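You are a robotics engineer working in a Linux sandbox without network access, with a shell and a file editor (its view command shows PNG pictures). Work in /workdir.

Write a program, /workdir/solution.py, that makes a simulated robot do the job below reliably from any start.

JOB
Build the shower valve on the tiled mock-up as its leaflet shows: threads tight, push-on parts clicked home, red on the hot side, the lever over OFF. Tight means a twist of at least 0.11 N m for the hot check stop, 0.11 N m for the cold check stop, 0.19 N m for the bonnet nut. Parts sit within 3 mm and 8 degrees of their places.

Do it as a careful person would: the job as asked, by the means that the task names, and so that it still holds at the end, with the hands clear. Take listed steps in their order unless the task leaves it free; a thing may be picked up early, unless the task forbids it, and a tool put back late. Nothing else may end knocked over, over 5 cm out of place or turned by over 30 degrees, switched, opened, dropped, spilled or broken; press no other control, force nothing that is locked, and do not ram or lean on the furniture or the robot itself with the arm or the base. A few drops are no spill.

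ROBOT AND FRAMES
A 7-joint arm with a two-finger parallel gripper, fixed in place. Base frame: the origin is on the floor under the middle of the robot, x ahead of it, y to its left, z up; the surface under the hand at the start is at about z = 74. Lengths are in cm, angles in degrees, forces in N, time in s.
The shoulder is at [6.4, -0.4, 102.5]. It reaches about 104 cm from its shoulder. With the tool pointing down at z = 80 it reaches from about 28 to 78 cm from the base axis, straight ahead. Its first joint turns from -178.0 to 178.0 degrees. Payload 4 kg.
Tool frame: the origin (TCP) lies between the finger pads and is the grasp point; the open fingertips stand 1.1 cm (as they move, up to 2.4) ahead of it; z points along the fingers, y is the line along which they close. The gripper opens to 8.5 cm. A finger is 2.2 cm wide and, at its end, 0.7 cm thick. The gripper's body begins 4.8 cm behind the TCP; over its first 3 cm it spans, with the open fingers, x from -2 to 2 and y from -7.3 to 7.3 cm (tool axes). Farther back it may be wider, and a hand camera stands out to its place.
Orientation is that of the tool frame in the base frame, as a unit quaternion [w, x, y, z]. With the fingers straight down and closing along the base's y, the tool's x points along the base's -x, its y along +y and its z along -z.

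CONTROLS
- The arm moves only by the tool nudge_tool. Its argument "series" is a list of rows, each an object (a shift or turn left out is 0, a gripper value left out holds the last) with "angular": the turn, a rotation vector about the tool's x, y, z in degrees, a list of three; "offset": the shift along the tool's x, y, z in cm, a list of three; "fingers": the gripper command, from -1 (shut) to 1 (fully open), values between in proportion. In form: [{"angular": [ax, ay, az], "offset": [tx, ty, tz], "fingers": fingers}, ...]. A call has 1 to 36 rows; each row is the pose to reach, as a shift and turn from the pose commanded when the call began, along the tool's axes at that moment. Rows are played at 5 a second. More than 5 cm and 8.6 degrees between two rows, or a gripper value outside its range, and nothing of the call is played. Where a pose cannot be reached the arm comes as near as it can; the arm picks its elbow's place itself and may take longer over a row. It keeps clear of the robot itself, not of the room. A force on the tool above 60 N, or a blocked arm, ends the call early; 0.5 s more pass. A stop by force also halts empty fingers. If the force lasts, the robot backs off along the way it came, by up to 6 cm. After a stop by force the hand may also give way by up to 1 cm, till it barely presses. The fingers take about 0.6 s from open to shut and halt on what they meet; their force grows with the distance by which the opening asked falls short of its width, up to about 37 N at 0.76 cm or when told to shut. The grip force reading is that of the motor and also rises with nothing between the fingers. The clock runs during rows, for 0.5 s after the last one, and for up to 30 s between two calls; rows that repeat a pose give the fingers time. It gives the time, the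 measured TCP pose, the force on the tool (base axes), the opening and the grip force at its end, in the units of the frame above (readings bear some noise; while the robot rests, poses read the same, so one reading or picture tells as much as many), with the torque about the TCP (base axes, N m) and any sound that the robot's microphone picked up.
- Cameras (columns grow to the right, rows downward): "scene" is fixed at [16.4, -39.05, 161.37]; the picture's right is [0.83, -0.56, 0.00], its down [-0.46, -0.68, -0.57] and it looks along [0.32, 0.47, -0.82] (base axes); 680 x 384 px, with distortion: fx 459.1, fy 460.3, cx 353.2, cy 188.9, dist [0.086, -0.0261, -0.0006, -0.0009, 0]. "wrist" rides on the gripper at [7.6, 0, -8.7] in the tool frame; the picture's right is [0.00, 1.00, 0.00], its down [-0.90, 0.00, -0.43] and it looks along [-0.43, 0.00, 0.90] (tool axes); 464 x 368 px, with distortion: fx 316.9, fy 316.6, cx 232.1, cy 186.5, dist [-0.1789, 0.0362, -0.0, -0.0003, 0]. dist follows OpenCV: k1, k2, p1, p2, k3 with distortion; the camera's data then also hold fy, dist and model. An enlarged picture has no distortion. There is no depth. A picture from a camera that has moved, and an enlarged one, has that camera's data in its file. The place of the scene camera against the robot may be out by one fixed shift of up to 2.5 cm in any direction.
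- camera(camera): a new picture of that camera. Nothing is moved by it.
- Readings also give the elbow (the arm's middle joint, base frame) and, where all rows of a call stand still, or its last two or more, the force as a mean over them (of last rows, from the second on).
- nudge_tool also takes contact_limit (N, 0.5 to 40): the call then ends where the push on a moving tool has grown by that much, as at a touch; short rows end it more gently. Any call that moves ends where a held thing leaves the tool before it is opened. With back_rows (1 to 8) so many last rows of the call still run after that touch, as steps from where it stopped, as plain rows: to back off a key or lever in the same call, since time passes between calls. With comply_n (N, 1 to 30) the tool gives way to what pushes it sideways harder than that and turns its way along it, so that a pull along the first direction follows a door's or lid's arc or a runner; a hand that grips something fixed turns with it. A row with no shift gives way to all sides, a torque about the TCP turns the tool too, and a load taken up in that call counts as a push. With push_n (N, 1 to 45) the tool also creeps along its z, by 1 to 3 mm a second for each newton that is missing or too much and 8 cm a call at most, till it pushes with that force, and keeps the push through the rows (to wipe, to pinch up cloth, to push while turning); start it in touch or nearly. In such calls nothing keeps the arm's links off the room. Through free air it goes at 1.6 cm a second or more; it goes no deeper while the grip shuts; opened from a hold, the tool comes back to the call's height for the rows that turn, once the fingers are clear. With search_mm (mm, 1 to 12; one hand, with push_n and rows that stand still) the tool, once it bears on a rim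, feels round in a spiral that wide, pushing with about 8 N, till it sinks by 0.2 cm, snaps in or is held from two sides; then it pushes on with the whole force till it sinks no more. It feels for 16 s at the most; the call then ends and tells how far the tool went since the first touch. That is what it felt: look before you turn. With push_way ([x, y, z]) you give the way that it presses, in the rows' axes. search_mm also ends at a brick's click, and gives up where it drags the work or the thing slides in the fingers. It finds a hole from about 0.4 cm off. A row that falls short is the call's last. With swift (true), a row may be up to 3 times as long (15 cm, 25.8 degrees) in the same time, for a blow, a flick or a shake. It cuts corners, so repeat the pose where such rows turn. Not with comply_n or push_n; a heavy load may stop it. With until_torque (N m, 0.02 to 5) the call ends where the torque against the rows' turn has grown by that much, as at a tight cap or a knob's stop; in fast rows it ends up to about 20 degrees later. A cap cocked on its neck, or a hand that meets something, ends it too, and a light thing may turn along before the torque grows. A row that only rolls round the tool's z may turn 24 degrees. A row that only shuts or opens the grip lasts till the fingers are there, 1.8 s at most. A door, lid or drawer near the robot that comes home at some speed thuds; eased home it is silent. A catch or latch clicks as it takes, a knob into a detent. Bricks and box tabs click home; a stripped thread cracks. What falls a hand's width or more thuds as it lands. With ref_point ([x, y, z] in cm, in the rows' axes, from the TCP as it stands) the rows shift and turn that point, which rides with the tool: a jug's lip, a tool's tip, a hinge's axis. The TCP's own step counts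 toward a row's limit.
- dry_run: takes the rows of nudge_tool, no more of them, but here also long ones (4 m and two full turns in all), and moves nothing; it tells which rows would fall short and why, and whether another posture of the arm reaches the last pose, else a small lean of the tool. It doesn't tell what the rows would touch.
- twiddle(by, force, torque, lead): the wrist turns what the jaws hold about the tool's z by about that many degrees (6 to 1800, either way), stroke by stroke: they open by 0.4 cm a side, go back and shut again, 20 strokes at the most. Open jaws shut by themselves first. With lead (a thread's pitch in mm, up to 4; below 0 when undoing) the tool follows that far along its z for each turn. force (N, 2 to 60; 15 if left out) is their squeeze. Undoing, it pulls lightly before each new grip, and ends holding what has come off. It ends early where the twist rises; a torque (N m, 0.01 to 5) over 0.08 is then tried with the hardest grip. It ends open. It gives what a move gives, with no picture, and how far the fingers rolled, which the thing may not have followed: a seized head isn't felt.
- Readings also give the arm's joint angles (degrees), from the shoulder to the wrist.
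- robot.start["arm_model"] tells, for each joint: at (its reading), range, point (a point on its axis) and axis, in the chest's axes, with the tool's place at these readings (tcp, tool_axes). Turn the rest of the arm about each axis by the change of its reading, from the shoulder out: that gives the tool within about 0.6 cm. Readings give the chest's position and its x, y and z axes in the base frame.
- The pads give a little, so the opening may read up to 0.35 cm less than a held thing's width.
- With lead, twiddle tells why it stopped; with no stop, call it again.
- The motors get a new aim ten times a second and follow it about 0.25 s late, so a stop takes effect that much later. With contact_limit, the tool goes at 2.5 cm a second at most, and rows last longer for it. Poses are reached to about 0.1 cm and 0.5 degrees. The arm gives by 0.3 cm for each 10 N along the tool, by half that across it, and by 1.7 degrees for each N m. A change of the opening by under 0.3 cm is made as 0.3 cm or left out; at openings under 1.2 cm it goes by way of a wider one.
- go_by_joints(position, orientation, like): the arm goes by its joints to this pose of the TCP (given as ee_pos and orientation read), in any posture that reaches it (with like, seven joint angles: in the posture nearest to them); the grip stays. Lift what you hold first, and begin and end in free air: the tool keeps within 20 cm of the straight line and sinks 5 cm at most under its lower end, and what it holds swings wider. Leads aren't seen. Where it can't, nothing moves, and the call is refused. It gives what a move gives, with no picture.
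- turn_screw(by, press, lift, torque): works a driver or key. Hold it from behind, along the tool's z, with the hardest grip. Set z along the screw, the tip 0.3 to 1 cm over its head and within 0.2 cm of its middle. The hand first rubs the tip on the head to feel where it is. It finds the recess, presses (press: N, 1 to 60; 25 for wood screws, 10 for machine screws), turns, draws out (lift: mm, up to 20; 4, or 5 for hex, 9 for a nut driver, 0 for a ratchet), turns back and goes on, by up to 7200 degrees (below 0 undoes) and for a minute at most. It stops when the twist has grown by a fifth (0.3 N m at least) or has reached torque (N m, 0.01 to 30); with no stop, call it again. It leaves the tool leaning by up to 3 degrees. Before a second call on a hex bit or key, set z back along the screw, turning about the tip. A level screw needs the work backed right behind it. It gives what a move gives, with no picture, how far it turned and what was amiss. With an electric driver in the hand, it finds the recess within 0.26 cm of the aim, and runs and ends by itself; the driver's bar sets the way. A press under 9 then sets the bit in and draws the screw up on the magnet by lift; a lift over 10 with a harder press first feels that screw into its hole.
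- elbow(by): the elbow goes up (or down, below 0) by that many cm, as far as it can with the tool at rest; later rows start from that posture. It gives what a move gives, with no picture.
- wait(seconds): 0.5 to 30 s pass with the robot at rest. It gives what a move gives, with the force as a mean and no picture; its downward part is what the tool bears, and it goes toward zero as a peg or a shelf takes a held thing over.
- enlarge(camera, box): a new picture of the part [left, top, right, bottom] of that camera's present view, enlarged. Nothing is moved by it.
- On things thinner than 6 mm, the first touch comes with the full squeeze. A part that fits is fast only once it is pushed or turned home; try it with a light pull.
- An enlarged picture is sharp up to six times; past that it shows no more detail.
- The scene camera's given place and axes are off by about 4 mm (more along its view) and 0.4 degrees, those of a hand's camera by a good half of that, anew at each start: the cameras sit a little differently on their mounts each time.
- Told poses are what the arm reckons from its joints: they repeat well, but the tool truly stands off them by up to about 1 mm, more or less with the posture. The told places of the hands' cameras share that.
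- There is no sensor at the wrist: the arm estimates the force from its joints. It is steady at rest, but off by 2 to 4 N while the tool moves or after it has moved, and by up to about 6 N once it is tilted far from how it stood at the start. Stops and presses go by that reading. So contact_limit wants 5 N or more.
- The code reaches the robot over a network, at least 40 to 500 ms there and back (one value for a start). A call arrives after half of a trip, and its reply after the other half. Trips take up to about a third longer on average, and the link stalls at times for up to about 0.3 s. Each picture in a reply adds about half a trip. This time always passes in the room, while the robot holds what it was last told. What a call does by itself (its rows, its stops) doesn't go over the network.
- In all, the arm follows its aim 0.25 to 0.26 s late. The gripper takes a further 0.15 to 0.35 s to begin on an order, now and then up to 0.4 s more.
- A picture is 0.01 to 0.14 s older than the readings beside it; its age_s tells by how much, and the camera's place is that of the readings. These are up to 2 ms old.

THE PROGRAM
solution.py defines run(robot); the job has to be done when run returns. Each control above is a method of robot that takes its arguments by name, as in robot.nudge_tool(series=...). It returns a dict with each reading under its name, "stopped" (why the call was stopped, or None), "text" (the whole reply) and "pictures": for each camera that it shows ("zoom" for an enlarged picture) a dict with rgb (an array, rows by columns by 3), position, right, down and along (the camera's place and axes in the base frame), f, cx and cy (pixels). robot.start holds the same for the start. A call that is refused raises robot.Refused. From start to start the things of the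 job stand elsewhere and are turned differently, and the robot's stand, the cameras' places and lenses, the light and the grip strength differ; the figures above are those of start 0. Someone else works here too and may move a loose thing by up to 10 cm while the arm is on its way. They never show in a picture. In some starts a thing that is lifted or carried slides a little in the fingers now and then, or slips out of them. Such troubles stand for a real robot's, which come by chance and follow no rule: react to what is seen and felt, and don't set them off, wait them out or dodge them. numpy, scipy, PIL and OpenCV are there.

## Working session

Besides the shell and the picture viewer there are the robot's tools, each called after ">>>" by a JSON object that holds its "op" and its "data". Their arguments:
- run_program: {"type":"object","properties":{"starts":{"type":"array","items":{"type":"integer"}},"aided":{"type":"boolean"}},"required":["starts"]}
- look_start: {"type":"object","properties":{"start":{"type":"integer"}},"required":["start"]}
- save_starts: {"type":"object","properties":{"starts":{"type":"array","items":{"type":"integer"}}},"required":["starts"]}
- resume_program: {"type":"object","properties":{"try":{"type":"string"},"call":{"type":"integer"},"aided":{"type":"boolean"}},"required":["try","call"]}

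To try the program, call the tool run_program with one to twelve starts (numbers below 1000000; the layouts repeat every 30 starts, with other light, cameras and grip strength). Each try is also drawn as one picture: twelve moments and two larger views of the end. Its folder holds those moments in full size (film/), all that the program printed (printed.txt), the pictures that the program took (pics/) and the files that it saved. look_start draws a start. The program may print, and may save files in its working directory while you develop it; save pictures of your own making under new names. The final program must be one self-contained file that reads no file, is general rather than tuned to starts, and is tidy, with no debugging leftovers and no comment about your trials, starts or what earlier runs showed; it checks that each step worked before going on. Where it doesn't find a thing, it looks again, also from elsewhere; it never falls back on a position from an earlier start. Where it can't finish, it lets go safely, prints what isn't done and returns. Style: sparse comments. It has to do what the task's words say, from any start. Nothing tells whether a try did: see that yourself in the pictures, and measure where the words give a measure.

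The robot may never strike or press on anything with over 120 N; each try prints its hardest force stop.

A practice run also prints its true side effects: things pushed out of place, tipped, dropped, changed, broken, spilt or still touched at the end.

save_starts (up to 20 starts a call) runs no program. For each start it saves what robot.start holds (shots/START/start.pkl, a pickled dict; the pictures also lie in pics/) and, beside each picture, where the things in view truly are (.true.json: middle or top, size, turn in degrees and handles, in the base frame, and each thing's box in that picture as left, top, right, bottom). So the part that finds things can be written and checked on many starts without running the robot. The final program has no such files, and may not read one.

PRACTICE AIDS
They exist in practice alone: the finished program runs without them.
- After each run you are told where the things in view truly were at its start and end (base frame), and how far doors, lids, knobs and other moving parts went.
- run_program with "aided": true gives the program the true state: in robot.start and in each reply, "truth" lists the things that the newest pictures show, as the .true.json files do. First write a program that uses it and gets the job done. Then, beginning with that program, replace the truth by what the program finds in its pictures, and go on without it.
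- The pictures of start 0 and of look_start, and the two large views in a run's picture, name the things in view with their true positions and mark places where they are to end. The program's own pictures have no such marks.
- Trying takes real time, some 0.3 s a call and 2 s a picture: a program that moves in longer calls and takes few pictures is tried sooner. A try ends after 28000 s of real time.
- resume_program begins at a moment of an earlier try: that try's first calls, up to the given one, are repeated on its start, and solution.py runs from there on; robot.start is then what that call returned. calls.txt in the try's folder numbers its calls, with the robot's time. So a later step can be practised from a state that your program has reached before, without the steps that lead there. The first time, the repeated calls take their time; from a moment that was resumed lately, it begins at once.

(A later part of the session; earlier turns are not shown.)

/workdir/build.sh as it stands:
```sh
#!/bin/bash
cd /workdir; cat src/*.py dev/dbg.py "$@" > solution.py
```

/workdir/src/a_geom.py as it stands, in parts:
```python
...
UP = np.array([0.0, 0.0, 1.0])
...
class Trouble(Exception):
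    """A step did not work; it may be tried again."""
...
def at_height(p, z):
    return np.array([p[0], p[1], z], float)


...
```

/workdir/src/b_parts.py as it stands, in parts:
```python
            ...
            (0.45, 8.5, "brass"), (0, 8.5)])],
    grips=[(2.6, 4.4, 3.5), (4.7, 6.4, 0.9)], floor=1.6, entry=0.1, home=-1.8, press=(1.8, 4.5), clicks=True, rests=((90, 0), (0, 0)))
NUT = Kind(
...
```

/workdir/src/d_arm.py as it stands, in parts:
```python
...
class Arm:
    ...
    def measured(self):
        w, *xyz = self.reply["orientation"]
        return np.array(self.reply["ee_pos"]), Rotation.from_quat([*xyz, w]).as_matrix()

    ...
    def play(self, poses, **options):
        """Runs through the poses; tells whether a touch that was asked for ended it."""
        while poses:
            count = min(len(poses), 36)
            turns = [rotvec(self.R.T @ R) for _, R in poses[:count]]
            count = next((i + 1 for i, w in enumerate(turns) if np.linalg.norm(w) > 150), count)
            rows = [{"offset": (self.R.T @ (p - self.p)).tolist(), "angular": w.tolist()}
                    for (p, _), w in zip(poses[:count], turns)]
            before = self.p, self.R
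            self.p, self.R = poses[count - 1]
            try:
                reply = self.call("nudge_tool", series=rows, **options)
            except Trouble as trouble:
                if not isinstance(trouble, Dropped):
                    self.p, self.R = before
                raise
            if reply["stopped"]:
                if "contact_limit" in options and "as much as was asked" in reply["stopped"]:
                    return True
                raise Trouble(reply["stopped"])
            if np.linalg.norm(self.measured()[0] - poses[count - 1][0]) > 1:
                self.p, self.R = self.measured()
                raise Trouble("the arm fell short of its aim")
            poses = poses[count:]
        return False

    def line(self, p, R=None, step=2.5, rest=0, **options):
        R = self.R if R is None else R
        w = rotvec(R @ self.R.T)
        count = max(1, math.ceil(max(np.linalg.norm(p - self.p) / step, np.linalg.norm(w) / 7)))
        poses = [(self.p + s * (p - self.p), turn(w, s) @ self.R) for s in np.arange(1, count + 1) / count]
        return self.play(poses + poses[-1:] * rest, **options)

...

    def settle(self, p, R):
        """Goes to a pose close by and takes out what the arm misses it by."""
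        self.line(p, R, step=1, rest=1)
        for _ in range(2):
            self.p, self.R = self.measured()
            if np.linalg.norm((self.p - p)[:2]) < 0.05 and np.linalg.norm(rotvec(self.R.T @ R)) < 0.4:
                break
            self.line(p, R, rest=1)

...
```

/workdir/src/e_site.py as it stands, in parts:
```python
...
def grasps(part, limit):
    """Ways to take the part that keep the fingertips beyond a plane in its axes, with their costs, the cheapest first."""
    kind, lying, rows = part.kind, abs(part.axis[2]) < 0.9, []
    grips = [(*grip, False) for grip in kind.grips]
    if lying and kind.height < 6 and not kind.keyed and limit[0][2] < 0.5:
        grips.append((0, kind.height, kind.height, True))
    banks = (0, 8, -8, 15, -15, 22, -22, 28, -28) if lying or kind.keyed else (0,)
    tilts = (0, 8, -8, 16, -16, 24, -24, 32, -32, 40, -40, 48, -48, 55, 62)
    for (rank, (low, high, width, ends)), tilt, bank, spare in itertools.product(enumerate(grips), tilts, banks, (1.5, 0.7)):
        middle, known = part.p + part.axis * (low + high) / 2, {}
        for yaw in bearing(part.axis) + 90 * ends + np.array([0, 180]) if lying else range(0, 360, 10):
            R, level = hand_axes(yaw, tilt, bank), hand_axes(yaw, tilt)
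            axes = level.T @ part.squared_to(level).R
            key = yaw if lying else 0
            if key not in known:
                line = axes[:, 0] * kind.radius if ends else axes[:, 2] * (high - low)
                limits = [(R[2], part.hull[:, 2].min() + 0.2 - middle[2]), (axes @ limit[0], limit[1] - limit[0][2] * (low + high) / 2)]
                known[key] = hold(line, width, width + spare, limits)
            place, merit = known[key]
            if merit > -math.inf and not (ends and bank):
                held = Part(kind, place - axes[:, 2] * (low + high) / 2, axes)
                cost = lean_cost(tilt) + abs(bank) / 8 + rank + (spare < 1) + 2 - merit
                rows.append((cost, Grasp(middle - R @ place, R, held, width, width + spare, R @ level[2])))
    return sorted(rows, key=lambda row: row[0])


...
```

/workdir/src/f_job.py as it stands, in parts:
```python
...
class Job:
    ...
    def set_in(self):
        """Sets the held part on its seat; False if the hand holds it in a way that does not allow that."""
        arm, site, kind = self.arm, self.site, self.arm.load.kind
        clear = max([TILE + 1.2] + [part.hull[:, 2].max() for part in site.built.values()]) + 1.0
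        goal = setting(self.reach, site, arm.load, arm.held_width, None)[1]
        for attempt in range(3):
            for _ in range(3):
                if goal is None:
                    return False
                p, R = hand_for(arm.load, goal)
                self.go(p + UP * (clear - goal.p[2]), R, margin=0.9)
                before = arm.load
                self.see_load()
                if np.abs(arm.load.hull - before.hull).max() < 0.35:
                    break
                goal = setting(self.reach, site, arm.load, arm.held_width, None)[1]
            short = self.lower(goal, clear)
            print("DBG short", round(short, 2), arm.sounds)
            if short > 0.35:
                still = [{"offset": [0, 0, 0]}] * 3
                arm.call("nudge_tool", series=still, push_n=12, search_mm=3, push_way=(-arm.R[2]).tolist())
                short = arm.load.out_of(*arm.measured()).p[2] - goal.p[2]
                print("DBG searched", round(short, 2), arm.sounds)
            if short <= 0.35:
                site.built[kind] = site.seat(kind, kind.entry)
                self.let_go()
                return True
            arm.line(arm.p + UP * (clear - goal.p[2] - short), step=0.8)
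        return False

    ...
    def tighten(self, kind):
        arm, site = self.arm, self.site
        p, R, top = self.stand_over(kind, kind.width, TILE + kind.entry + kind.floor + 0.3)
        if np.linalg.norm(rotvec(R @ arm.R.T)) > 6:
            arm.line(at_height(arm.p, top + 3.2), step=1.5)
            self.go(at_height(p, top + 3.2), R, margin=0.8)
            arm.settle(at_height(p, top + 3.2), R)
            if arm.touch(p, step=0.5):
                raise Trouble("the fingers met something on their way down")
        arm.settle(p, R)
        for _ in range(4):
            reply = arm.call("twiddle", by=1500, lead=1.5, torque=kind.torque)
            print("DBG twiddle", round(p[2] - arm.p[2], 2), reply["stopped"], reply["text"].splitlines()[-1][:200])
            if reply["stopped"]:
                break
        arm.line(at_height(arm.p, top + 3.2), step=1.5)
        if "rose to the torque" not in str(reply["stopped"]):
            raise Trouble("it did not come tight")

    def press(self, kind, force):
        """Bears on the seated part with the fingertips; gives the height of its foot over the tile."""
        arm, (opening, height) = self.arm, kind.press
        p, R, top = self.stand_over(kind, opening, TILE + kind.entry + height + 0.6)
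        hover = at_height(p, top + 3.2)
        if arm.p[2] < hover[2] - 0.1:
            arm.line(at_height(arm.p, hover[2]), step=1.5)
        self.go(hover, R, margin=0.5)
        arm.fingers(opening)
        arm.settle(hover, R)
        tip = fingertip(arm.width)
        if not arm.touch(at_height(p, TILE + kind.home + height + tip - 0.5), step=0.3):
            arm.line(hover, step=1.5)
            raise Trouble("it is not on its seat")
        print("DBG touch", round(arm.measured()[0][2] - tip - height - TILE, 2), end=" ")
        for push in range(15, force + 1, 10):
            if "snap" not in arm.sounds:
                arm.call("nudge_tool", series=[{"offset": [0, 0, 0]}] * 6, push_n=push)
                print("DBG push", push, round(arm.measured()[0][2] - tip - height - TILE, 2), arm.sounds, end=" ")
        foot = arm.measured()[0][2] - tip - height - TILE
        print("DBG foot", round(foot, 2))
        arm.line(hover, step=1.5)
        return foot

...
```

```bash
cd /workdir && sed -n '/survey trim/,/search/p' runs/014_start0/trace.txt | cut -c1-260 | head -130
```

```text
* survey trim plate 0.48 at [42.05 24.5  75.65] tip 0 yaw -0 | true ([42.2, 24.6, 75.6], 90.0, 0)
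* survey mixer cartridge 0.76 at [ 64.08 -17.91  75.75] tip 90 yaw -115 | true ([64.1, -17.9, 75.7], -116.0, 90)
* survey bonnet nut 0.61 at [56.66 -8.65 75.35] tip 0 yaw 0 | true ([56.7, -8.6, 75.3], 31.0, 0)
* survey scald limit ring 0.84 at [65.16 -5.59 74.8 ] tip 0 yaw 0 | true ([65.2, -5.6, 74.8], 154.0, 0)
* survey hot check stop 0.88 at [ 35.16 -13.23  75.  ] tip 0 yaw 0 | true ([35.2, -13.2, 75.0], 112.0, 0)
* survey cold check stop 0.90 at [44.44  4.15 75.  ] tip 0 yaw 0 | true ([44.5, 4.1, 75.0], -56.0, 0)
* survey handle spline 0.75 at [ 59.86 -26.32  74.9 ] tip 90 yaw -43 | true ([59.8, -26.3, 74.9], 137.0, 90)
* survey index cap 0.93 at [ 78.57 -19.4   74.75] tip 0 yaw 0 | true ([78.6, -19.4, 74.7], 144.0, 0)
* survey chrome sleeve 0.60 at [ 36.71 -20.53  76.5 ] tip 0 yaw 0 | true ([36.8, -20.5, 76.5], 81.0, 0)
* survey lever 0.51 at [70.79 33.54 75.8 ] tip 0 yaw -81 | true ([71.3, 30.3, 75.8], 8.0, 0)
# DBG == hot check stop 62.8
  93.1 nudge 16  [35.35, -14.18, 84.28] [100.0, 12.1, -0.0] F [-0.7, 0.7, -0.9] w 8.51 j [-59, 31, -34, 118, 10, 44, 120] 
  94.3 elbow 0 {'by': 30} [35.38, -14.18, 84.31] [99.9, 12.0, 0.0] F [-1.9, -0.8, -1.1] w 8.51 j [-55, 30, -29, 118, 6, 44, 124] ['out of reach, approached as far as the arm can: row 1']
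  view 15 inspect hot check stop
* inspect hot check stop 0.56 at [ 35.15 -13.14  75.  ] tip 0 yaw 0 others [(0.55, 1, 0), (0.15, 0, -90)] | true ([35.2, -13.2, 75.0], 112.0, 0)
  100.5 nudge 21  [35.29, -13.33, 79.61] [-50.1, -7.9, 0.1] F [1.1, -0.8, 1.5] w 8.51 j [-12, 32, 22, 122, -24, 37, 1] 
  101.4 nudge 1  [35.29, -13.33, 79.63] [-50.1, -7.7, 0.1] F [0.4, -0.6, 0.1] w 8.51 j [-12, 32, 22, 123, -24, 37, 1] 
  102.9 nudge 1  [35.31, -13.33, 79.59] [-50.1, -7.7, 0.1] F [-1.6, 0.6, 0.1] w 3.65 j [-12, 32, 22, 123, -24, 37, 1] 
  view 16 hover hot check stop
* hover hot check stop 0.60 at [ 35.13 -13.2   75.  ] tip 0 yaw 0 | true ([35.2, -13.2, 75.0], 112.0, 0)
  104.4 nudge 2  [35.31, -13.33, 79.59] [-50.1, -7.7, 0.1] F [-1.7, 0.6, 0.3] w 3.65 j [-12, 32, 22, 123, -24, 37, 1] 
  105.5 nudge 2  [35.28, -13.44, 79.61] [-50.0, -8.1, 0.0] F [-0.1, 1.0, 0.3] w 3.65 j [-12, 33, 22, 122, -24, 38, 1] 
  106.6 nudge 2  [35.28, -13.43, 79.61] [-50.0, -8.1, 0.0] F [-0.2, 1.1, 0.2] w 3.65 j [-12, 33, 22, 122, -24, 38, 1] 
  108.5 nudge 6 {'contact_limit': 7} [35.26, -13.38, 76.99] [-49.9, -8.3, -0.1] F [1.1, -0.9, -1.7] w 3.65 j [-14, 36, 19, 123, -26, 33, 4] 
  109.6 nudge 2  [35.28, -13.39, 77.01] [-50.0, -8.2, -0.0] F [0.9, -1.0, -1.6] w 3.65 j [-14, 36, 19, 123, -26, 33, 4] 
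  111.1 nudge 1  [35.29, -13.4, 77.02] [-49.5, -8.2, 0.0] F [-0.8, -1.6, -1.2] w 2.09 j [-14, 36, 19, 123, -26, 33, 4] 
  112.6 nudge 4  [35.24, -13.37, 79.53] [-49.5, -8.2, 0.0] F [-0.1, -0.3, -2.5] w 2.09 j [-12, 33, 21, 122, -23, 37, 2] 
  117.9 nudge 23  [59.99, 13.87, 84.96] [45.3, -7.9, -0.1] F [1.2, 0.8, 0.7] w 2.09 j [18, 49, 3, 69, 2, 69, 29] 
  view 17 held hot check stop
* held hot check stop 0.63 d [ 0.18  0.03 -0.24] w [ 0.   2.7 -0. ] 0.64 d [ 0.21  0.03 -0.27] w [ 0.   0.2 -0. ] | true ([59.9, 13.7, 83.0], -154.0, 0)
  119.9 nudge 2  [59.85, 13.79, 84.78] [45.2, -10.8, -0.2] F [1.4, 0.2, 1.4] w 2.09 j [19, 50, 4, 66, 3, 73, 28] 
  121.0 nudge 2  [60.01, 13.57, 84.81] [45.1, -10.6, -0.2] F [-1.7, -0.5, -0.1] w 2.09 j [19, 50, 4, 66, 3, 73, 28] 
  123.8 nudge 9 {'contact_limit': 7} [60.16, 13.69, 82.66] [45.3, -10.4, -0.1] F [1.6, 1.9, -0.9] w 2.09 j [18, 52, 4, 67, 3, 70, 28] ["stopped in row 9: the force on the tool changed by as much as was asked; the commanded pose now lies on the row's line, as f
# DBG short 0.17 
  125.1 nudge 1  [60.07, 13.51, 82.7] [45.3, -10.4, -0.1] F [0.0, -1.3, -2.0] w 2.96 j [18, 52, 4, 67, 3, 70, 28] 
  126.2 nudge 2  [60.07, 13.54, 84.92] [45.3, -10.4, -0.1] F [-0.3, -1.2, -0.6] w 2.96 j [18, 50, 3, 66, 3, 73, 28] 
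  127.6 nudge 3  [59.83, 13.3, 84.95] [44.9, -0.1, 0.3] F [0.5, -0.3, -0.1] w 2.96 j [14, 44, 0, 79, -1, 58, 32] 
  128.7 nudge 2  [59.84, 13.31, 84.92] [44.9, -0.1, 0.3] F [0.4, -0.2, -0.1] w 2.96 j [14, 44, 0, 79, -1, 58, 32] 
  129.8 nudge 2  [60.01, 13.52, 84.81] [45.5, -0.1, -0.2] F [-0.7, -0.3, -0.2] w 2.96 j [14, 44, 1, 79, 0, 57, 32] 
  130.9 nudge 2  [59.97, 13.42, 84.95] [44.9, -0.1, -0.2] F [0.7, 0.7, -0.1] w 2.96 j [14, 44, 1, 79, 0, 57, 31] 
  132.5 nudge 5 {'contact_limit': 7} [60.0, 13.43, 82.93] [44.9, -0.2, -0.2] F [-1.6, -1.4, -1.0] w 2.96 j [14, 45, 1, 80, 0, 55, 31] 
  133.6 nudge 2  [60.02, 13.44, 82.94] [44.9, -0.1, -0.2] F [-1.5, -1.4, -0.9] w 2.96 j [14, 45, 1, 80, 0, 55, 31] 
  134.7 nudge 2  [59.95, 13.46, 82.87] [45.4, 0.3, 0.4] F [-1.1, -0.8, 0.3] w 2.96 j [14, 45, 0, 80, -1, 55, 32] 
  135.8 nudge 2  [59.96, 13.49, 82.88] [45.4, -0.1, -0.2] F [-0.3, -0.6, -1.4] w 2.96 j [14, 45, 0, 80, 0, 55, 32] 
  198.8 twidd 0 {'by': 1500, 'lead': 1.5, 'torque': 0.18} [60.03, 13.46, 82.62] [174.7, -0.2, -0.4] F [-1.6, 1.5, 0.5] w 3.12 j [38, 52, 47, 82, -40, 63, -170] ['fingers rolled: 950.0', 'strokes: 6']
# DBG twiddle 0.26 None strokes: 6
  223.5 twidd 0 {'by': 1500, 'lead': 1.5, 'torque': 0.18} [59.96, 13.55, 82.63] [-73.7, 0.0, 0.2] F [-0.2, -0.2, -1.4] w 3.15 j [25, 46, 20, 81, -17, 56, -75] ['fingers rolled: 113.0', 'strokes: 3', 'stopped: the twist at the wrist rose to the torque asked for
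# DBG twiddle 0.25 the twist at the wrist rose to the torque asked for stopped: the twist at the wrist rose to the torque asked for
  224.6 nudge 2  [59.93, 13.58, 84.93] [-73.7, 0.0, 0.2] F [-0.2, -1.7, -2.0] w 3.15 j [25, 44, 20, 80, -16, 59, -76] 
  225.7 nudge 2  [60.04, 13.49, 84.87] [-73.7, 0.0, 0.2] F [-2.2, -0.7, -0.3] w 3.15 j [25, 45, 20, 79, -16, 59, -76] 
  227.2 nudge 1  [60.03, 13.49, 84.87] [-73.7, 0.0, 0.2] F [-2.2, -0.9, -0.2] w 0.0 j [25, 45, 20, 79, -16, 59, -76] 
  228.3 nudge 2  [60.03, 13.5, 84.87] [-73.7, 0.0, 0.2] F [-2.2, -0.8, -0.1] w 0.0 j [25, 45, 20, 79, -16, 59, -76] 
  229.4 nudge 2  [59.98, 13.4, 84.87] [-73.7, 0.0, 0.2] F [0.4, 0.1, -0.5] w 0.0 j [25, 44, 20, 80, -16, 59, -76] 
  230.5 nudge 2  [59.9, 13.54, 84.92] [-73.7, 0.0, -0.6] F [0.1, -2.7, -1.3] w 0.0 j [25, 45, 20, 79, -16, 60, -76] 
  232.8 nudge 7 {'contact_limit': 7} [59.88, 13.49, 83.61] [-73.7, 0.0, -0.6] F [-1.2, -1.0, 1.5] w 0.0 j [25, 46, 20, 79, -17, 58, -76] ["stopped in row 7: the force on the tool changed by as much as was asked; the commanded pose now lies on the row's line, a
# DBG touch -0.58
# DBG foot -0.58
  233.7 nudge 1  [59.97, 13.51, 84.89] [-73.7, 0.0, -0.6] F [0.3, 1.1, -2.6] w 0.0 j [25, 45, 20, 78, -16, 60, -76] 
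  235.3 nudge 1  [60.0, 13.5, 84.88] [-73.7, 0.0, -0.6] F [0.2, 1.0, -2.6] w 8.51 j [25, 45, 20, 78, -16, 60, -76] 
  view 18 built hot check stop
# DBG == cold check stop 235.3
  237.8 nudge 7  [44.29, 5.05, 84.25] [-79.9, 11.8, 0.2] F [0.5, -0.2, -2.0] w 8.51 j [40, 30, 32, 116, -6, 38, -87] 
  239.1 elbow 0 {'by': 30} [44.34, 5.01, 84.25] [-79.9, 11.8, 0.2] F [-0.2, 0.2, -0.3] w 8.51 j [34, 29, 24, 115, 1, 38, -94] ['out of reach, approached as far as the arm can: row 1']
  view 19 inspect cold check stop
* inspect cold check stop 0.65 at [44.47  4.22 75.  ] tip 0 yaw 0 others [(0.19, 0, 120)] | true ([44.5, 4.1, 75.0], -56.0, 0)
  243.8 nudge 14  [44.42, 4.23, 79.45] [10.0, -0.0, -0.3] F [-2.0, -0.1, 0.0] w 8.51 j [-4, 34, -15, 117, 17, 31, -13] 
  245.3 nudge 1  [44.43, 4.23, 79.47] [9.9, 0.1, -0.4] F [-1.9, -0.2, 0.0] w 3.65 j [-4, 34, -15, 117, 17, 31, -13] 
  view 20 hover cold check stop
* hover cold check stop 0.56 at [44.43  4.18 75.  ] tip 0 yaw 0 | true ([44.5, 4.1, 75.0], -56.0, 0)
  246.9 nudge 2  [44.43, 4.24, 79.46] [9.9, 0.1, -0.4] F [-2.0, -0.1, 0.1] w 3.65 j [-4, 34, -15, 117, 17, 31, -13] 
  248.0 nudge 2  [44.35, 4.14, 79.5] [10.0, 0.0, 0.5] F [0.1, -0.9, -0.7] w 3.65 j [-6, 34, -16, 117, 16, 31, -12] 
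  249.1 nudge 2  [44.5, 4.18, 79.34] [9.9, 0.1, -0.4] F [-2.1, -2.0, 0.0] w 3.65 j [-4, 35, -15, 117, 17, 31, -13] 
  251.0 nudge 6 {'contact_limit': 7} [44.47, 4.15, 76.82] [9.9, -0.0, -0.3] F [0.1, -0.9, -1.7] w 3.65 j [-3, 38, -13, 118, 18, 27, -14] 
  252.1 nudge 2  [44.48, 4.15, 76.87] [9.9, 0.1, -0.4] F [0.0, -0.9, -1.6] w 3.65 j [-3, 38, -13, 118, 18, 27, -14] 
  253.2 nudge 2  [44.47, 4.21, 76.9] [10.4, -0.3, 0.0] F [0.5, -1.6, -1.5] w 3.65 j [-4, 38, -13, 117, 18, 27, -13] 
  254.3 nudge 2  [44.4, 4.19, 76.99] [9.9, 0.2, 0.4] F [-0.6, -1.9, 1.0] w 3.65 j [-4, 38, -14, 118, 18, 27, -13] 
  255.6 nudge 1  [44.39, 4.16, 76.96] [9.9, 0.2, 0.2] F [-1.6, -1.1, 1.1] w 2.09 j [-4, 38, -13, 118, 18, 26, -13] 
  257.1 nudge 4  [44.38, 4.15, 79.47] [9.9, 0.2, 0.2] F [-1.5, 0.1, -0.5] w 2.09 j [-5, 34, -15, 117, 16, 30, -12] 
  260.2 nudge 12  [59.86, 2.39, 85.2] [44.6, 0.1, -0.0] F [-1.2, 0.4, -0.9] w 2.09 j [-12, 45, -26, 82, 21, 58, 26] 
  261.4 elbow 0 {'by': 30} [59.86, 2.4, 85.22] [44.6, 0.1, -0.0] F [0.7, 0.2, 0.0] w 2.09 j [-9, 44, -21, 82, 17, 57, 29] ['out of reach, approached as far as the arm can: row 1']
  view 21 held cold check stop
* held cold check stop 0.60 d [ 0.21  0.03 -0.13] w [-0.  -0.1  0. ] 0.63 d [ 0.3   0.03 -0.25] w [-0.  -0.2  0. ] | true ([60.0, 2.5, 83.3], -22.0, 0)
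  263.3 nudge 2  [59.81, 2.31, 85.0] [45.0, 0.1, -0.1] F [0.3, 0.1, 0.1] w 2.09 j [-10, 44, -21, 83, 17, 57, 30] 
  266.2 nudge 10 {'contact_limit': 7} [59.89, 2.4, 82.65] [45.0, 0.2, -0.1] F [0.8, -0.1, 0.8] w 2.09 j [-9, 46, -20, 84, 18, 54, 29] ["stopped in row 10: the force on the tool changed by as much as was asked; the commanded pose now lies on the row's line, as 
# DBG short 0.15 
  267.5 nudge 1  [59.74, 2.37, 82.63] [45.0, 0.2, -0.1] F [-0.8, -0.4, 0.3] w 2.96 j [-9, 46, -20, 84, 18, 53, 29] 
  268.6 nudge 2  [59.8, 2.46, 82.87] [45.0, 0.2, -0.1] F [0.3, -1.4, -1.1] w 2.96 j [-9, 45, -20, 84, 18, 54, 29] 
  269.7 nudge 2  [59.99, 2.46, 82.9] [45.1, -0.2, 0.1] F [-0.6, -0.5, -0.4] w 2.96 j [-9, 46, -20, 83, 18, 55, 29] 
  333.0 twidd 0 {'by': 1500, 'lead': 1.5, 'torque': 0.18} [59.96, 2.48, 82.72] [164.7, -0.4, -0.4] F [-0.7, -1.2, -1.2] w 3.15 j [28, 50, 46, 86, -40, 61, -167] ['fingers rolled: 960.0', 'strokes: 6']
# DBG twiddle 0.16 None strokes: 6
  358.5 twidd 0 {'by': 1500, 'lead': 1.5, 'torque': 0.18} [59.95, 2.51, 82.74] [-75.0, -0.2, 0.6] F [-0.3, -0.3, -0.3] w 3.15 j [12, 44, 17, 85, -15, 53, -66] ['fingers rolled: 95.0', 'strokes: 3', 'stopped: the twist at the wrist rose to the torque asked for'
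# DBG twiddle 0.14 the twist at the wrist rose to the torque asked for stopped: the twist at the wrist rose to the torque asked for
  359.6 nudge 2  [59.92, 2.48, 84.95] [-75.0, -0.2, 0.7] F [-0.8, 0.5, -0.6] w 3.15 j [13, 42, 18, 84, -15, 56, -66] 
  360.7 nudge 2  [59.93, 2.48, 84.93] [-75.1, 0.1, 0.2] F [-1.1, -0.4, -0.9] w 3.15 j [13, 42, 18, 84, -14, 56, -66] 
  362.0 nudge 1  [59.95, 2.45, 84.94] [-75.0, -0.2, 0.0] F [-0.8, -1.5, -0.6] w 0.0 j [13, 42, 18, 83, -14, 57, -66] 
  363.1 nudge 2  [59.95, 2.45, 84.94] [-75.0, -0.2, 0.0] F [-0.8, -1.4, -0.6] w 0.0 j [13, 42, 18, 83, -14, 57, -66] 
  365.3 nudge 7 {'contact_limit': 7} [59.94, 2.43, 83.61] [-75.0, -0.2, 0.0] F [-0.6, 0.5, 1.7] w 0.0 j [12, 44, 18, 84, -15, 55, -66] ["stopped in row 7: the force on the tool changed by as much as was asked; the commanded pose now lies on the row's line, as 
# DBG touch -0.58
# DBG foot -0.58
  366.4 nudge 1  [60.03, 2.56, 84.87] [-75.0, -0.1, 0.1] F [-1.5, -2.0, -2.3] w 0.0 j [13, 43, 18, 83, -15, 56, -66] 
  368.1 nudge 1  [59.99, 2.49, 84.95] [-75.0, -0.2, 0.0] F [0.4, -1.2, -1.9] w 8.51 j [13, 43, 18, 83, -15, 57, -66] 
  view 22 built cold check stop
# DBG == mixer cartridge 368.1
  373.8 nudge 23  [60.18, -24.55, 81.08] [59.9, 62.0, 0.0] F [-0.5, -1.7, -1.4] w 8.51 j [-73, 87, -65, 60, 7, 68, 102] 
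  376.6 elbow 0 {'by': 30} [60.21, -24.55, 81.12] [59.8, 61.9, -0.1] F [0.3, -1.1, -3.1] w 8.51 j [-57, 71, -16, 62, -44, 78, 130] ['out of reach, approached as far as the arm can: row 1']
  view 23 inspect mixer cartridge
* inspect mixer cartridge 0.73 at [ 64.1  -17.89  75.75] tip 90 yaw -116 others [(0.4, 0, 60), (0.06, 1, 0), (0.02, 1, 0)] | true ([64.1, -17.9, 75.7], -116.0, 90)
  381.7 nudge 4  [63.97, -18.07, 80.8] [63.6, 55.0, 0.0] F [1.4, -0.2, 0.0] w 8.51 j [-47, 67, -14, 65, -43, 71, 127] 
  383.0 nudge 1  [63.97, -18.07, 80.8] [63.5, 55.0, 0.1] F [1.3, -0.3, 0.1] w 5.05 j [-47, 67, -14, 65, -43, 71, 127] 
  view 24 hover mixer cartridge
* hover mixer cartridge 0.72 at [ 64.09 -17.87  75.75] tip 90 yaw -116 | true ([64.1, -17.9, 75.7], -116.0, 90)
  384.5 nudge 2  [63.97, -18.07, 80.78] [64.0, 54.9, 0.1] F [1.3, -0.1, -1.2] w 5.05 j [-47, 68, -14, 64, -43, 72, 127] 
  387.0 nudge 9 {'contact_limit': 7} [64.05, -18.01, 76.34] [64.1, 55.0, 0.1] F [0.4, -0.7, -2.4] w 5.05 j [-47, 72, -14, 63, -42, 70, 129] 
  388.1 nudge 2  [64.04, -18.03, 76.39] [64.0, 55.0, 0.1] F [0.4, -0.8, -2.4] w 5.05 j [-47, 72, -14, 63, -42, 70, 129] 
  389.2 nudge 2  [63.94, -18.11, 76.46] [63.5, 55.0, 0.1] F [-0.4, -1.2, -1.5] w 5.05 j [-48, 72, -14, 64, -43, 69, 129] 
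  390.3 nudge 2  [64.01, -18.04, 76.35] [63.9, 54.9, -0.0] F [-0.4, -2.1, -1.9] w 5.05 j [-47, 72, -14, 63, -42, 70, 129] 
  392.0 nudge 1  [64.01, -18.05, 76.37] [63.9, 54.9, -0.0] F [-0.4, -2.3, -1.6] w 3.5 j [-47, 72, -14, 63, -42, 70, 129] 
  393.5 nudge 4  [63.98, -18.01, 78.9] [63.9, 54.9, -0.0] F [2.0, -0.5, -3.7] w 3.5 j [-48, 69, -14, 64, -42, 70, 128] 
  397.8 nudge 18  [60.09, 8.65, 86.64] [74.9, -34.8, -0.5] F [-1.6, -0.6, 0.9] w 3.5 j [34, 58, 24, 58, 9, 85, 56] 
  view 25 held mixer cartridge
* held mixer cartridge 0.74 d [-0.13  0.04  0.04] w [-0.   0.9 -0. ] 0.74 d [-0.14  0.04  0.06] w [-0.   1.4 -0. ] | true ([60.0, 8.0, 86.5], 75.0, 1)
  399.9 nudge 2  [60.08, 8.8, 86.62] [74.8, -35.7, -0.1] F [-1.4, 0.2, -1.2] w 3.5 j [34, 59, 25, 57, 9, 86, 56] 
  401.0 nudge 2  [60.09, 8.75, 86.64] [75.3, -36.1, 0.1] F [-0.2, 1.6, -1.3] w 3.5 j [34, 59, 25, 57, 9, 87, 56] 
  402.1 nudge 2  [60.16, 8.81, 86.61] [74.9, -36.1, 0.0] F [-1.1, 0.8, -1.5] w 3.5 j [34, 60, 25, 56, 9, 87, 56] 
  405.0 nudge 9 {'contact_limit': 7} [60.18, 8.68, 84.28] [74.8, -35.8, -0.0] F [-0.1, -0.6, 0.6] w 3.5 j [34, 61, 26, 58, 8, 84, 56] ["stopped in row 9: the force on the tool changed by as much as was asked; the commanded pose now lies on the row's line, as f
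# DBG short -0.03 
  406.3 nudge 1  [60.18, 8.72, 84.27] [74.8, -35.8, -0.0] F [0.1, 0.0, 0.0] w 4.48 j [34, 61, 26, 58, 8, 84, 56] 
  408.0 nudge 5  [60.19, 8.76, 91.63] [74.8, -35.7, -0.1] F [-1.6, -0.8, -0.4] w 4.48 j [34, 56, 26, 54, 9, 92, 58] 
  409.9 nudge 6  [59.92, 8.06, 91.61] [74.9, -0.2, -0.1] F [0.1, 0.9, -0.8] w 4.48 j [17, 38, 15, 77, -10, 66, 74] 
  411.1 nudge 1  [59.92, 8.07, 91.61] [74.9, -0.2, -0.1] F [0.0, 0.9, -0.8] w 1.75 j [17, 38, 15, 77, -10, 66, 74] 
```

```bash
cd /workdir && sed -n '/^  411.1/,/search/p' runs/014_start0/trace.txt | cut -c1-420 | head -30; echo; sed -n '/== mixer/,$p' runs/014_start11/trace.txt | cut -c1-260 | head -30; head -24 runs/014_start0/trace.txt | cut -c1-200
```

```text
  411.1 nudge 1  [59.92, 8.07, 91.61] [74.9, -0.2, -0.1] F [0.0, 0.9, -0.8] w 1.75 j [17, 38, 15, 77, -10, 66, 74] 
  412.2 nudge 2  [59.92, 8.07, 91.61] [74.9, -0.2, -0.1] F [0.0, 0.9, -0.9] w 1.75 j [17, 38, 15, 77, -10, 66, 74] 
  413.3 nudge 2  [60.01, 8.02, 91.59] [74.9, -0.2, -0.1] F [0.5, 0.2, -0.2] w 1.75 j [17, 38, 15, 77, -10, 66, 74] 
  414.4 nudge 2  [59.97, 7.91, 91.62] [74.9, 0.5, 0.2] F [-1.7, 0.5, -1.0] w 1.75 j [16, 38, 14, 77, -10, 66, 74] 
  419.0 nudge 25 {'contact_limit': 7} [59.96, 7.94, 86.77] [74.9, 0.5, 0.2] F [0.2, -1.8, 0.7] w 1.75 j [16, 41, 13, 81, -11, 59, 75] ["stopped in row 19: the force on the tool changed by as much as was asked; the commanded pose now lies on the row's line, as far along as the tool got"]
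# DBG touch 0.08
  420.9 nudge 6 {'push_n': 15} [59.99, 7.88, 86.0] [74.9, 0.5, 0.1] F [-4.2, -0.7, 13.4] w 1.79 j [15, 42, 13, 81, -11, 58, 75] 
# DBG push 15 -0.69 
  422.8 nudge 6 {'push_n': 25} [60.0, 7.9, 84.88] [74.9, 0.5, 0.1] F [-8.7, -1.3, 22.1] w 1.82 j [15, 43, 13, 82, -11, 56, 75] ['heard: snap']
# DBG push 25 -1.81 heard: snap
# DBG foot -1.81
  424.4 nudge 5  [59.93, 8.01, 90.2] [74.9, 0.5, 0.1] F [-1.0, -0.2, -0.9] w 1.75 j [15, 39, 13, 78, -9, 64, 74] 
# mixer cartridge: the arm fell short of its aim
  425.7 nudge 1  [59.93, 8.03, 90.16] [74.9, 0.5, 0.2] F [-0.3, 0.4, -1.5] w 2.77 j [15, 39, 13, 78, -9, 64, 74] 
  427.4 nudge 4  [59.96, 8.07, 95.19] [74.9, 0.5, 0.2] F [0.3, 1.0, -1.7] w 2.77 j [15, 36, 13, 73, -8, 71, 73] 
  429.1 nudge 1  [59.97, 8.07, 95.17] [74.9, 0.5, 0.2] F [0.3, 1.0, -1.4] w 8.47 j [15, 36, 13, 73, -8, 71, 73] 
  432.3 nudge 12  [56.93, 8.13, 104.83] [-0.2, 25.5, 0.1] F [0.9, -1.3, -0.1] w 8.47 j [42, 14, 38, 99, -7, 45, -3] 
  433.3 elbow 0 {'by': 30} [56.92, 8.12, 104.82] [-0.2, 25.5, 0.1] F [0.8, -1.1, -0.1] w 8.47 j [42, 14, 38, 99, -7, 45, -3] ['out of reach, approached as far as the arm can: row 1']
  view 26 search mixer cartridge

# DBG == mixer cartridge 390.4
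  393.8 nudge 12  [73.6, -5.76, 84.79] [240.1, -10.1, 0.2] F [-0.4, -1.3, -0.3] w 8.48 j [-1, 59, 22, 50, -30, 72, -98] 
  view 23 inspect mixer cartridge
* inspect mixer cartridge 0.70 at [74.87 -3.49 75.75] tip 90 yaw 75 others [(0.62, 0, 90), (0.1, 0, 150), (0.07, 1, 0)] | true ([74.9, -3.4, 75.7], 75.0, 90)
  403.4 nudge 21  [64.91, -2.59, 83.06] [33.3, -3.9, -0.2] F [-1.6, -1.0, 0.6] w 8.48 j [-5, 52, -8, 66, 9, 66, 29] 
  405.6 nudge 7  [75.23, -2.1, 81.17] [74.8, -8.4, -0.1] F [-0.9, 0.0, -0.2] w 8.48 j [-1, 70, -12, 30, 19, 83, 69] 
  407.1 nudge 1  [75.26, -2.07, 81.13] [74.8, -8.4, 0.0] F [0.4, 0.4, 0.5] w 2.37 j [-1, 70, -12, 30, 19, 84, 69] 
  view 24 hover mixer cartridge
* hover mixer cartridge 0.64 at [74.88 -3.55 75.75] tip 90 yaw 75 | true ([74.9, -3.4, 75.7], 75.0, 90)
  408.6 nudge 2  [75.24, -2.15, 81.14] [74.9, -8.3, -0.1] F [0.4, 0.2, -0.2] w 2.37 j [-1, 70, -12, 30, 19, 83, 69] 
  410.7 nudge 9 {'contact_limit': 7} [75.33, -2.13, 79.08] [74.8, -8.4, 0.0] F [0.1, 0.0, 1.7] w 2.4 j [-1, 72, -12, 30, 19, 82, 68] ["stopped in row 7: the force on the tool changed by as much as was asked; the commanded pose now lies on the row's line, as fa
# mixer cartridge: the fingers met something on their way down
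  411.9 nudge 1  [75.33, -2.13, 79.07] [74.8, -8.4, 0.0] F [0.7, -0.1, 0.5] w 3.39 j [-1, 72, -12, 31, 19, 81, 68] 
  413.4 nudge 4  [75.25, -2.15, 84.09] [74.9, -8.2, -0.2] F [-0.1, -0.3, -1.0] w 3.39 j [-1, 69, -12, 28, 19, 87, 70] 
  415.1 nudge 1  [75.25, -2.16, 84.08] [74.9, -8.2, -0.2] F [-0.7, -0.5, -0.7] w 8.51 j [-1, 69, -12, 27, 19, 87, 70] 
  420.1 nudge 21  [67.01, -4.67, 84.58] [-76.8, -6.4, 0.3] F [-1.4, -1.0, -0.6] w 8.51 j [-1, 53, 16, 62, -20, 70, -59] 
  422.1 nudge 7  [73.48, -5.84, 84.67] [239.9, -10.1, 0.1] F [-1.6, -0.7, -0.2] w 8.51 j [-1, 59, 22, 51, -30, 72, -98] 
  view 25 inspect mixer cartridge
* inspect mixer cartridge 0.73 at [75.05 -3.53 75.75] tip 90 yaw 72 others [(0.11, 0, 150), (0.08, 0, -120), (0.06, 1, 0)] | true ([75.0, -3.5, 75.8], 162.0, 90)
  431.6 nudge 21  [64.8, -2.71, 82.94] [31.5, -3.7, 0.1] F [1.2, -0.6, 0.5] w 8.51 j [-5, 52, -8, 67, 9, 65, 28] 
  433.6 nudge 7  [75.38, -2.09, 81.12] [72.1, -7.7, -0.1] F [-0.3, -0.1, 0.4] w 8.51 j [-1, 71, -12, 29, 18, 84, 67] 
  435.1 nudge 1  [75.38, -2.2, 81.18] [72.1, -7.6, -0.1] F [0.6, -0.1, -0.7] w 2.43 j [-1, 71, -12, 29, 18, 84, 67] 
  view 26 hover mixer cartridge
* hover mixer cartridge 0.68 at [75.03 -3.63 75.75] tip 90 yaw 73 | true ([75.0, -3.5, 75.8], 162.0, 90)
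  436.7 nudge 2  [75.38, -2.2, 81.19] [72.7, -7.6, -0.3] F [-0.1, 0.3, -0.3] w 2.43 j [-1, 70, -12, 29, 18, 84, 67] 
  437.7 nudge 2  [75.46, -2.32, 81.17] [72.6, -8.1, -0.2] F [1.6, -0.3, 0.0] w 2.43 j [-1, 71, -12, 28, 19, 84, 67] 
  438.8 nudge 2  [75.5, -2.17, 81.16] [72.5, -8.1, 0.2] F [0.6, -0.7, 0.7] w 2.43 j [-1, 72, -12, 26, 19, 86, 68] 
  440.9 nudge 9 {'contact_limit': 7} [75.51, -2.3, 79.09] [72.5, -8.3, 0.4] F [0.7, -0.2, 1.9] w 2.43 j [-1, 73, -12, 28, 19, 84, 67] ["stopped in row 7: the force on the tool changed by as much as was asked; the commanded pose now lies on the row's line, as f
# mixer cartridge: the fingers met something on their way down
  442.1 nudge 1  [75.51, -2.29, 79.09] [72.5, -8.2, 0.3] F [1.1, -0.4, 0.5] w 3.46 j [-1, 73, -12, 28, 19, 84, 67] 
  1.4 nudge 1  [36.21, 31.6, 102.97] [180.0, 0.0, -0.0] F [0.3, -0.9, -2.3] w 8.51 j [45, 19, -1, 87, 0, 74, 134] 
  5.1 nudge 12  [58.28, 16.46, 101.68] [100.0, 0.2, 0.1] F [-0.6, 2.3, -1.7] w 8.51 j [27, 35, 19, 64, -11, 82, 90] 
  view 0 None
  7.5 nudge 4  [59.98, 11.67, 94.5] [90.0, -0.3, -0.0] F [-1.1, -1.7, -1.1] w 8.51 j [23, 38, 20, 72, -13, 72, 87] 
  view 1 calib
  9.4 nudge 5  [60.95, 15.98, 84.51] [90.2, 0.0, -0.0] F [-1.7, -2.6, -0.9] w 8.51 j [27, 47, 20, 76, -17, 60, 86] 
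  view 2 calib
  12.0 nudge 8  [60.98, -2.08, 84.6] [90.2, 0.1, -0.1] F [-2.1, -1.3, -0.8] w 8.51 j [8, 44, 19, 81, -16, 57, 104] 
  view 3 calib
  15.8 nudge 14  [55.32, -5.92, 104.76] [-0.1, 20.0, -0.1] F [0.9, -1.0, -2.2] w 8.51 j [26, 15, 45, 96, -19, 55, 25] 
  17.9 elbow 0 {'by': 30} [55.36, -5.95, 104.79] [0.1, 20.0, -0.1] F [-0.2, 0.4, -3.0] w 8.51 j [2, 13, 13, 96, -8, 53, 14] ['out of reach, approached as far as the arm can: row 1']
  view 4 calib
  20.5 nudge 8  [62.79, 7.99, 92.76] [0.1, 0.0, 0.1] F [0.5, -2.1, -1.8] w 8.51 j [13, 41, 10, 69, -7, 71, -3] 
  view 5 calib
  23.0 nudge 8  [55.31, 22.01, 104.92] [-0.2, 20.0, 0.2] F [-0.4, -2.2, -2.9] w 8.51 j [39, 20, 14, 86, 5, 57, -29] 
  view 6 calib
  26.8 nudge 14  [60.97, 18.09, 84.66] [-89.8, -0.2, -0.3] F [-0.3, 0.4, -1.4] w 8.51 j [31, 48, 26, 74, -22, 63, -93] 
  28.0 elbow 0 {'by': 30} [61.01, 18.1, 84.69] [-89.8, -0.2, -0.2] F [0.3, -1.2, -1.9] w 8.51 j [28, 48, 19, 74, -16, 62, -96] ['out of reach, approached as far as the arm can: row 1']
  view 7 calib
  30.6 nudge 8  [60.92, 0.16, 84.63] [269.8, -0.0, 0.2] F [0.0, 0.7, -3.5] w 8.51 j [11, 44, 19, 82, -16, 57, -78] 
  view 8 calib
# DBG fit [ 5.997e+01  7.970e+00 -8.000e-02  7.000e-02  2.000e-02  7.000e-02
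 -1.000e-02  8.000e-02 -8.000e-02] 12 0.011
  34.6 nudge 14  [64.62, -22.07, 104.88] [-0.1, 25.7, 0.0] F [-1.1, -0.4, -1.2] w 8.51 j [-32, 28, -9, 75, -7, 54, 27] 
```

```bash
cd /workdir && python3 - <<'EOF'
s = open('src/d_arm.py').read()
s = s.replace('''            if np.linalg.norm(self.measured()[0] - poses[count - 1][0]) > 1:
                self.p, self.R = self.measured()
                raise Trouble("the arm fell short of its aim")
''', '''            if np.linalg.norm(self.measured()[0] - poses[count - 1][0]) > 0.4:
                self.p, self.R = self.measured()
                if "out of reach" in reply["text"] and np.linalg.norm(self.p - poses[count - 1][0]) > 1:
                    raise Trouble("the arm fell short of its aim")
''')
s = s.replace('''    def settle(self, p, R):''', '''    def rise(self, z):
        """Straight up; after a push the arm first has to give back what it gave."""
        for _ in range(2):
            if self.p[2] < z - 0.1:
                self.line(at_height(self.p, z), step=1.2)

    def settle(self, p, R):''')
open('src/d_arm.py', 'w').write(s)
s = open('src/f_job.py').read()
s = s.replace("arm.line(at_height(arm.p, top + 3.2), step=1.5)", "arm.rise(top + 3.2)")
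s = s.replace('''        if arm.p[2] < hover[2] - 0.1:
            arm.line(at_height(arm.p, hover[2]), step=1.5)
''', '''        arm.rise(hover[2])
''')
s = s.replace("arm.line(hover, step=1.5)", "arm.rise(hover[2])")
s = s.replace("arm.line(arm.p + UP * (clear - goal.p[2] - short), step=0.8)", "arm.rise(arm.p[2] + clear - goal.p[2] - short)")
open('src/f_job.py', 'w').write(s)
s = open('src/e_site.py').read()
s = s.replace('''(axes @ limit[0], limit[1] - limit[0][2] * (low + high) / 2)]
''', '''(axes @ limit[0], limit[1] - limit[0][2] * (low + high) / 2)]
                limits += [(axes[:, 2], (low - high) / 2)] * (width < kind.width / 2)
''')
open('src/e_site.py', 'w').write(s)
s = open('src/b_parts.py').read()
s = s.replace("(4.7, 6.4, 0.9)", "(5.0, 7.2, 0.9)")
open('src/b_parts.py', 'w').write(s)
EOF
./build.sh && python3 -c "import solution"
```

```text
(no output)
```

>>> {"op": "run_program", "data": {"starts": [0,11,1,2], "aided": true}}

```text
start 0: the program ran to its end; ended at 595 s after 183 calls; force stops 0; side effects: sv limit is still touched; picture: runs/015_start0/film.png
truly, at the start (base frame, cm): scald limit ring middle [65.2, -5.6, 74.8], turned 154.0 degrees; chrome sleeve middle [36.8, -20.5, 76.5], turned 81.0 degrees; shower trim plate middle [42.2, 24.6, 75.6], turned 90.0 degrees; hot check stop middle [35.2, -13.2, 75.0], turned 112.0 degrees; cold check stop middle [44.5, 4.1, 75.0], turned -56.0 degrees; mixer cartridge middle [64.1, -17.9, 75.7], turned -116.0 degrees; bonnet nut middle [56.7, -8.6, 75.3], turned 31.0 degrees; handle spline middle [59.8, -26.3, 74.9], turned 137.0 degrees; shower lever middle [71.3, 30.3, 75.8], turned 8.0 degrees; index cap middle [78.6, -19.4, 74.7], turned 144.0 degrees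; air fill nipple middle [52.0, 54.2, 77.4], turned -90.0 degrees; hammer arrestor middle [59.0, 54.2, 78.9], turned -90.0 degrees; blue riser pipe middle [52.0, 60.8, 77.6], turned -90.0 degrees; test gauge middle [66.0, 54.2, 78.6], turned -90.0 degrees; red riser pipe middle [59.0, 60.8, 77.6], turned -90.0 degrees
truly, at the end (base frame, cm): scald limit ring middle [65.2, -5.6, 77.3], turned 154.0 degrees; chrome sleeve middle [36.8, -20.5, 76.5], turned 81.0 degrees; shower trim plate middle [42.2, 24.6, 75.6], turned 90.0 degrees; hot check stop middle [60.0, 13.5, 80.2], turned -151.0 degrees; cold check stop middle [60.0, 2.5, 80.2], turned -18.0 degrees; mixer cartridge middle [60.0, 8.0, 82.3], turned 69.0 degrees; bonnet nut middle [60.0, 8.0, 81.5], turned 20.0 degrees; handle spline middle [59.8, -26.3, 74.9], turned 137.0 degrees; shower lever middle [71.3, 30.3, 75.8], turned 8.0 degrees; index cap middle [78.6, -19.4, 74.7], turned 144.0 degrees; shower valve leaflet middle [88.9, 8.0, 87.3], turned -90.0 degrees
scald limit ring: there is no place to set it down
Stopped: trouble with a held part

start 11: the program ran to its end; ended at 689 s after 215 calls; force stops 0; side effects: sv limit is still touched; picture: runs/015_start11/film.png
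truly, at the start (base frame, cm): scald limit ring middle [55.6, -31.1, 74.8], turned 58.0 degrees; chrome sleeve middle [73.5, -46.4, 76.5], turned 46.0 degrees; shower trim plate middle [46.1, 17.7, 75.6], turned -177.0 degrees; hot check stop middle [56.9, -51.2, 75.0], turned 3.0 degrees; cold check stop middle [41.7, -16.9, 75.0], turned -151.0 degrees; mixer cartridge middle [74.9, -3.4, 75.7], turned 75.0 degrees; bonnet nut middle [49.3, -33.4, 75.3], turned -174.0 degrees; handle spline middle [67.3, -29.3, 74.9], turned 97.0 degrees; shower lever middle [87.0, 20.9, 75.8], turned 100.0 degrees; index cap middle [55.2, -23.3, 74.7], turned -18.0 degrees
truly, at the end (base frame, cm): scald limit ring middle [60.0, -7.1, 88.4], turned 70.0 degrees; chrome sleeve middle [73.5, -46.4, 76.5], turned 46.0 degrees; shower trim plate middle [46.1, 17.7, 75.6], turned -177.0 degrees; hot check stop middle [60.0, -1.5, 80.2], turned 7.0 degrees; cold check stop middle [60.0, -12.5, 80.2], turned -163.0 degrees; mixer cartridge middle [60.0, -7.0, 82.3], turned -108.0 degrees; bonnet nut middle [60.0, -7.0, 81.5], turned -173.0 degrees; handle spline middle [67.3, -29.3, 74.9], turned 97.0 degrees; shower lever middle [87.0, 20.9, 75.8], turned 100.0 degrees; index cap middle [55.2, -23.3, 74.7], turned -18.0 degrees; shower valve leaflet middle [88.9, -7.0, 87.3], turned -90.0 degrees
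scald limit ring: there is no place to set it down
Stopped: trouble with a held part

start 1: the program ran to its end; ended at 723 s after 265 calls; force stops 0; side effects: sv limit is still touched; picture: runs/015_start1/film.png
truly, at the start (base frame, cm): scald limit ring middle [50.9, -40.6, 74.8], turned 62.0 degrees; chrome sleeve middle [83.9, -28.4, 76.5], turned -55.0 degrees; shower trim plate middle [49.9, 23.8, 75.6], turned -60.0 degrees; hot check stop middle [58.2, -22.0, 75.0], turned -113.0 degrees; cold check stop middle [42.8, -39.7, 75.0], turned 79.0 degrees; mixer cartridge middle [64.7, -31.9, 75.7], turned -125.0 degrees; bonnet nut middle [62.2, -44.2, 75.3], turned 40.0 degrees; handle spline middle [51.0, -24.6, 74.9], turned 107.0 degrees; shower lever middle [76.9, 28.9, 75.8], turned -133.0 degrees; index cap middle [36.2, -11.1, 74.7], turned 112.0 degrees; shower valve leaflet middle [83.4, -0.2, 87.3], turned -86.0 degrees
truly, at the end (base frame, cm): scald limit ring middle [60.1, -2.0, 87.9], turned 97.0 degrees; chrome sleeve middle [83.9, -28.4, 76.5], turned -55.0 degrees; shower trim plate middle [49.9, 23.8, 75.6], turned -60.0 degrees; hot check stop middle [60.0, 3.5, 80.2], turned -48.0 degrees; cold check stop middle [60.0, -7.5, 80.2], turned 89.0 degrees; mixer cartridge middle [60.0, -2.0, 82.3], turned -109.0 degrees; bonnet nut middle [60.0, -2.0, 81.5], turned 52.0 degrees; handle spline middle [51.0, -24.6, 74.9], turned 107.0 degrees; shower lever middle [76.9, 28.9, 75.8], turned -133.0 degrees; index cap middle [36.2, -11.1, 74.7], turned 112.0 degrees; shower valve leaflet middle [83.4, -0.2, 87.3], turned -86.0 degrees
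bonnet nut: the part slipped out of the fingers
bonnet nut: the part slipped out of the fingers
scald limit ring: there is no place to set it down
Stopped: trouble with a held part

start 2: the program ran to its end; ended at 580 s after 191 calls; force stops 0; side effects: none; picture: runs/015_start2/film.png
truly, at the start (base frame, cm): scald limit ring middle [73.9, -13.9, 74.8], turned -155.0 degrees; chrome sleeve middle [69.7, -23.6, 76.5], turned 113.0 degrees; shower trim plate middle [51.1, 21.9, 75.6], turned -173.0 degrees; hot check stop middle [44.8, -20.9, 75.0], turned 120.0 degrees; cold check stop middle [68.3, -11.1, 75.0], turned 155.0 degrees; mixer cartridge middle [57.8, -21.1, 75.7], turned 157.0 degrees; bonnet nut middle [47.3, 2.1, 75.3], turned -106.0 degrees; handle spline middle [53.4, -10.3, 74.9], turned -148.0 degrees; shower lever middle [82.8, 32.8, 75.8], turned -155.0 degrees; index cap middle [79.1, -36.2, 74.7], turned 137.0 degrees
truly, at the end (base frame, cm): scald limit ring middle [73.9, -13.9, 74.8], turned -155.0 degrees; chrome sleeve middle [69.7, -23.6, 76.5], turned 113.0 degrees; shower trim plate middle [51.1, 21.9, 75.6], turned -173.0 degrees; hot check stop middle [65.0, 8.5, 80.2], turned 137.0 degrees; cold check stop middle [65.0, -2.5, 80.2], turned -174.0 degrees; mixer cartridge middle [65.0, 3.0, 82.3], turned -114.0 degrees; bonnet nut middle [47.3, 2.1, 75.3], turned -106.0 degrees; handle spline middle [53.4, -10.3, 74.9], turned -148.0 degrees; shower lever middle [82.8, 32.8, 75.8], turned -155.0 degrees; index cap middle [79.1, -36.2, 74.7], turned 137.0 degrees; blue pex stub middle [36.7, -69.8, 88.8], turned -175.0 degrees; red pex stub middle [36.7, -78.8, 88.8], turned -175.0 degrees
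hot check stop: it is not where it was
mixer cartridge: stopped in row 4: the held thing left the tool; the commanded pose is now the measured one
Stopped: the mixer cartridge was not found
```

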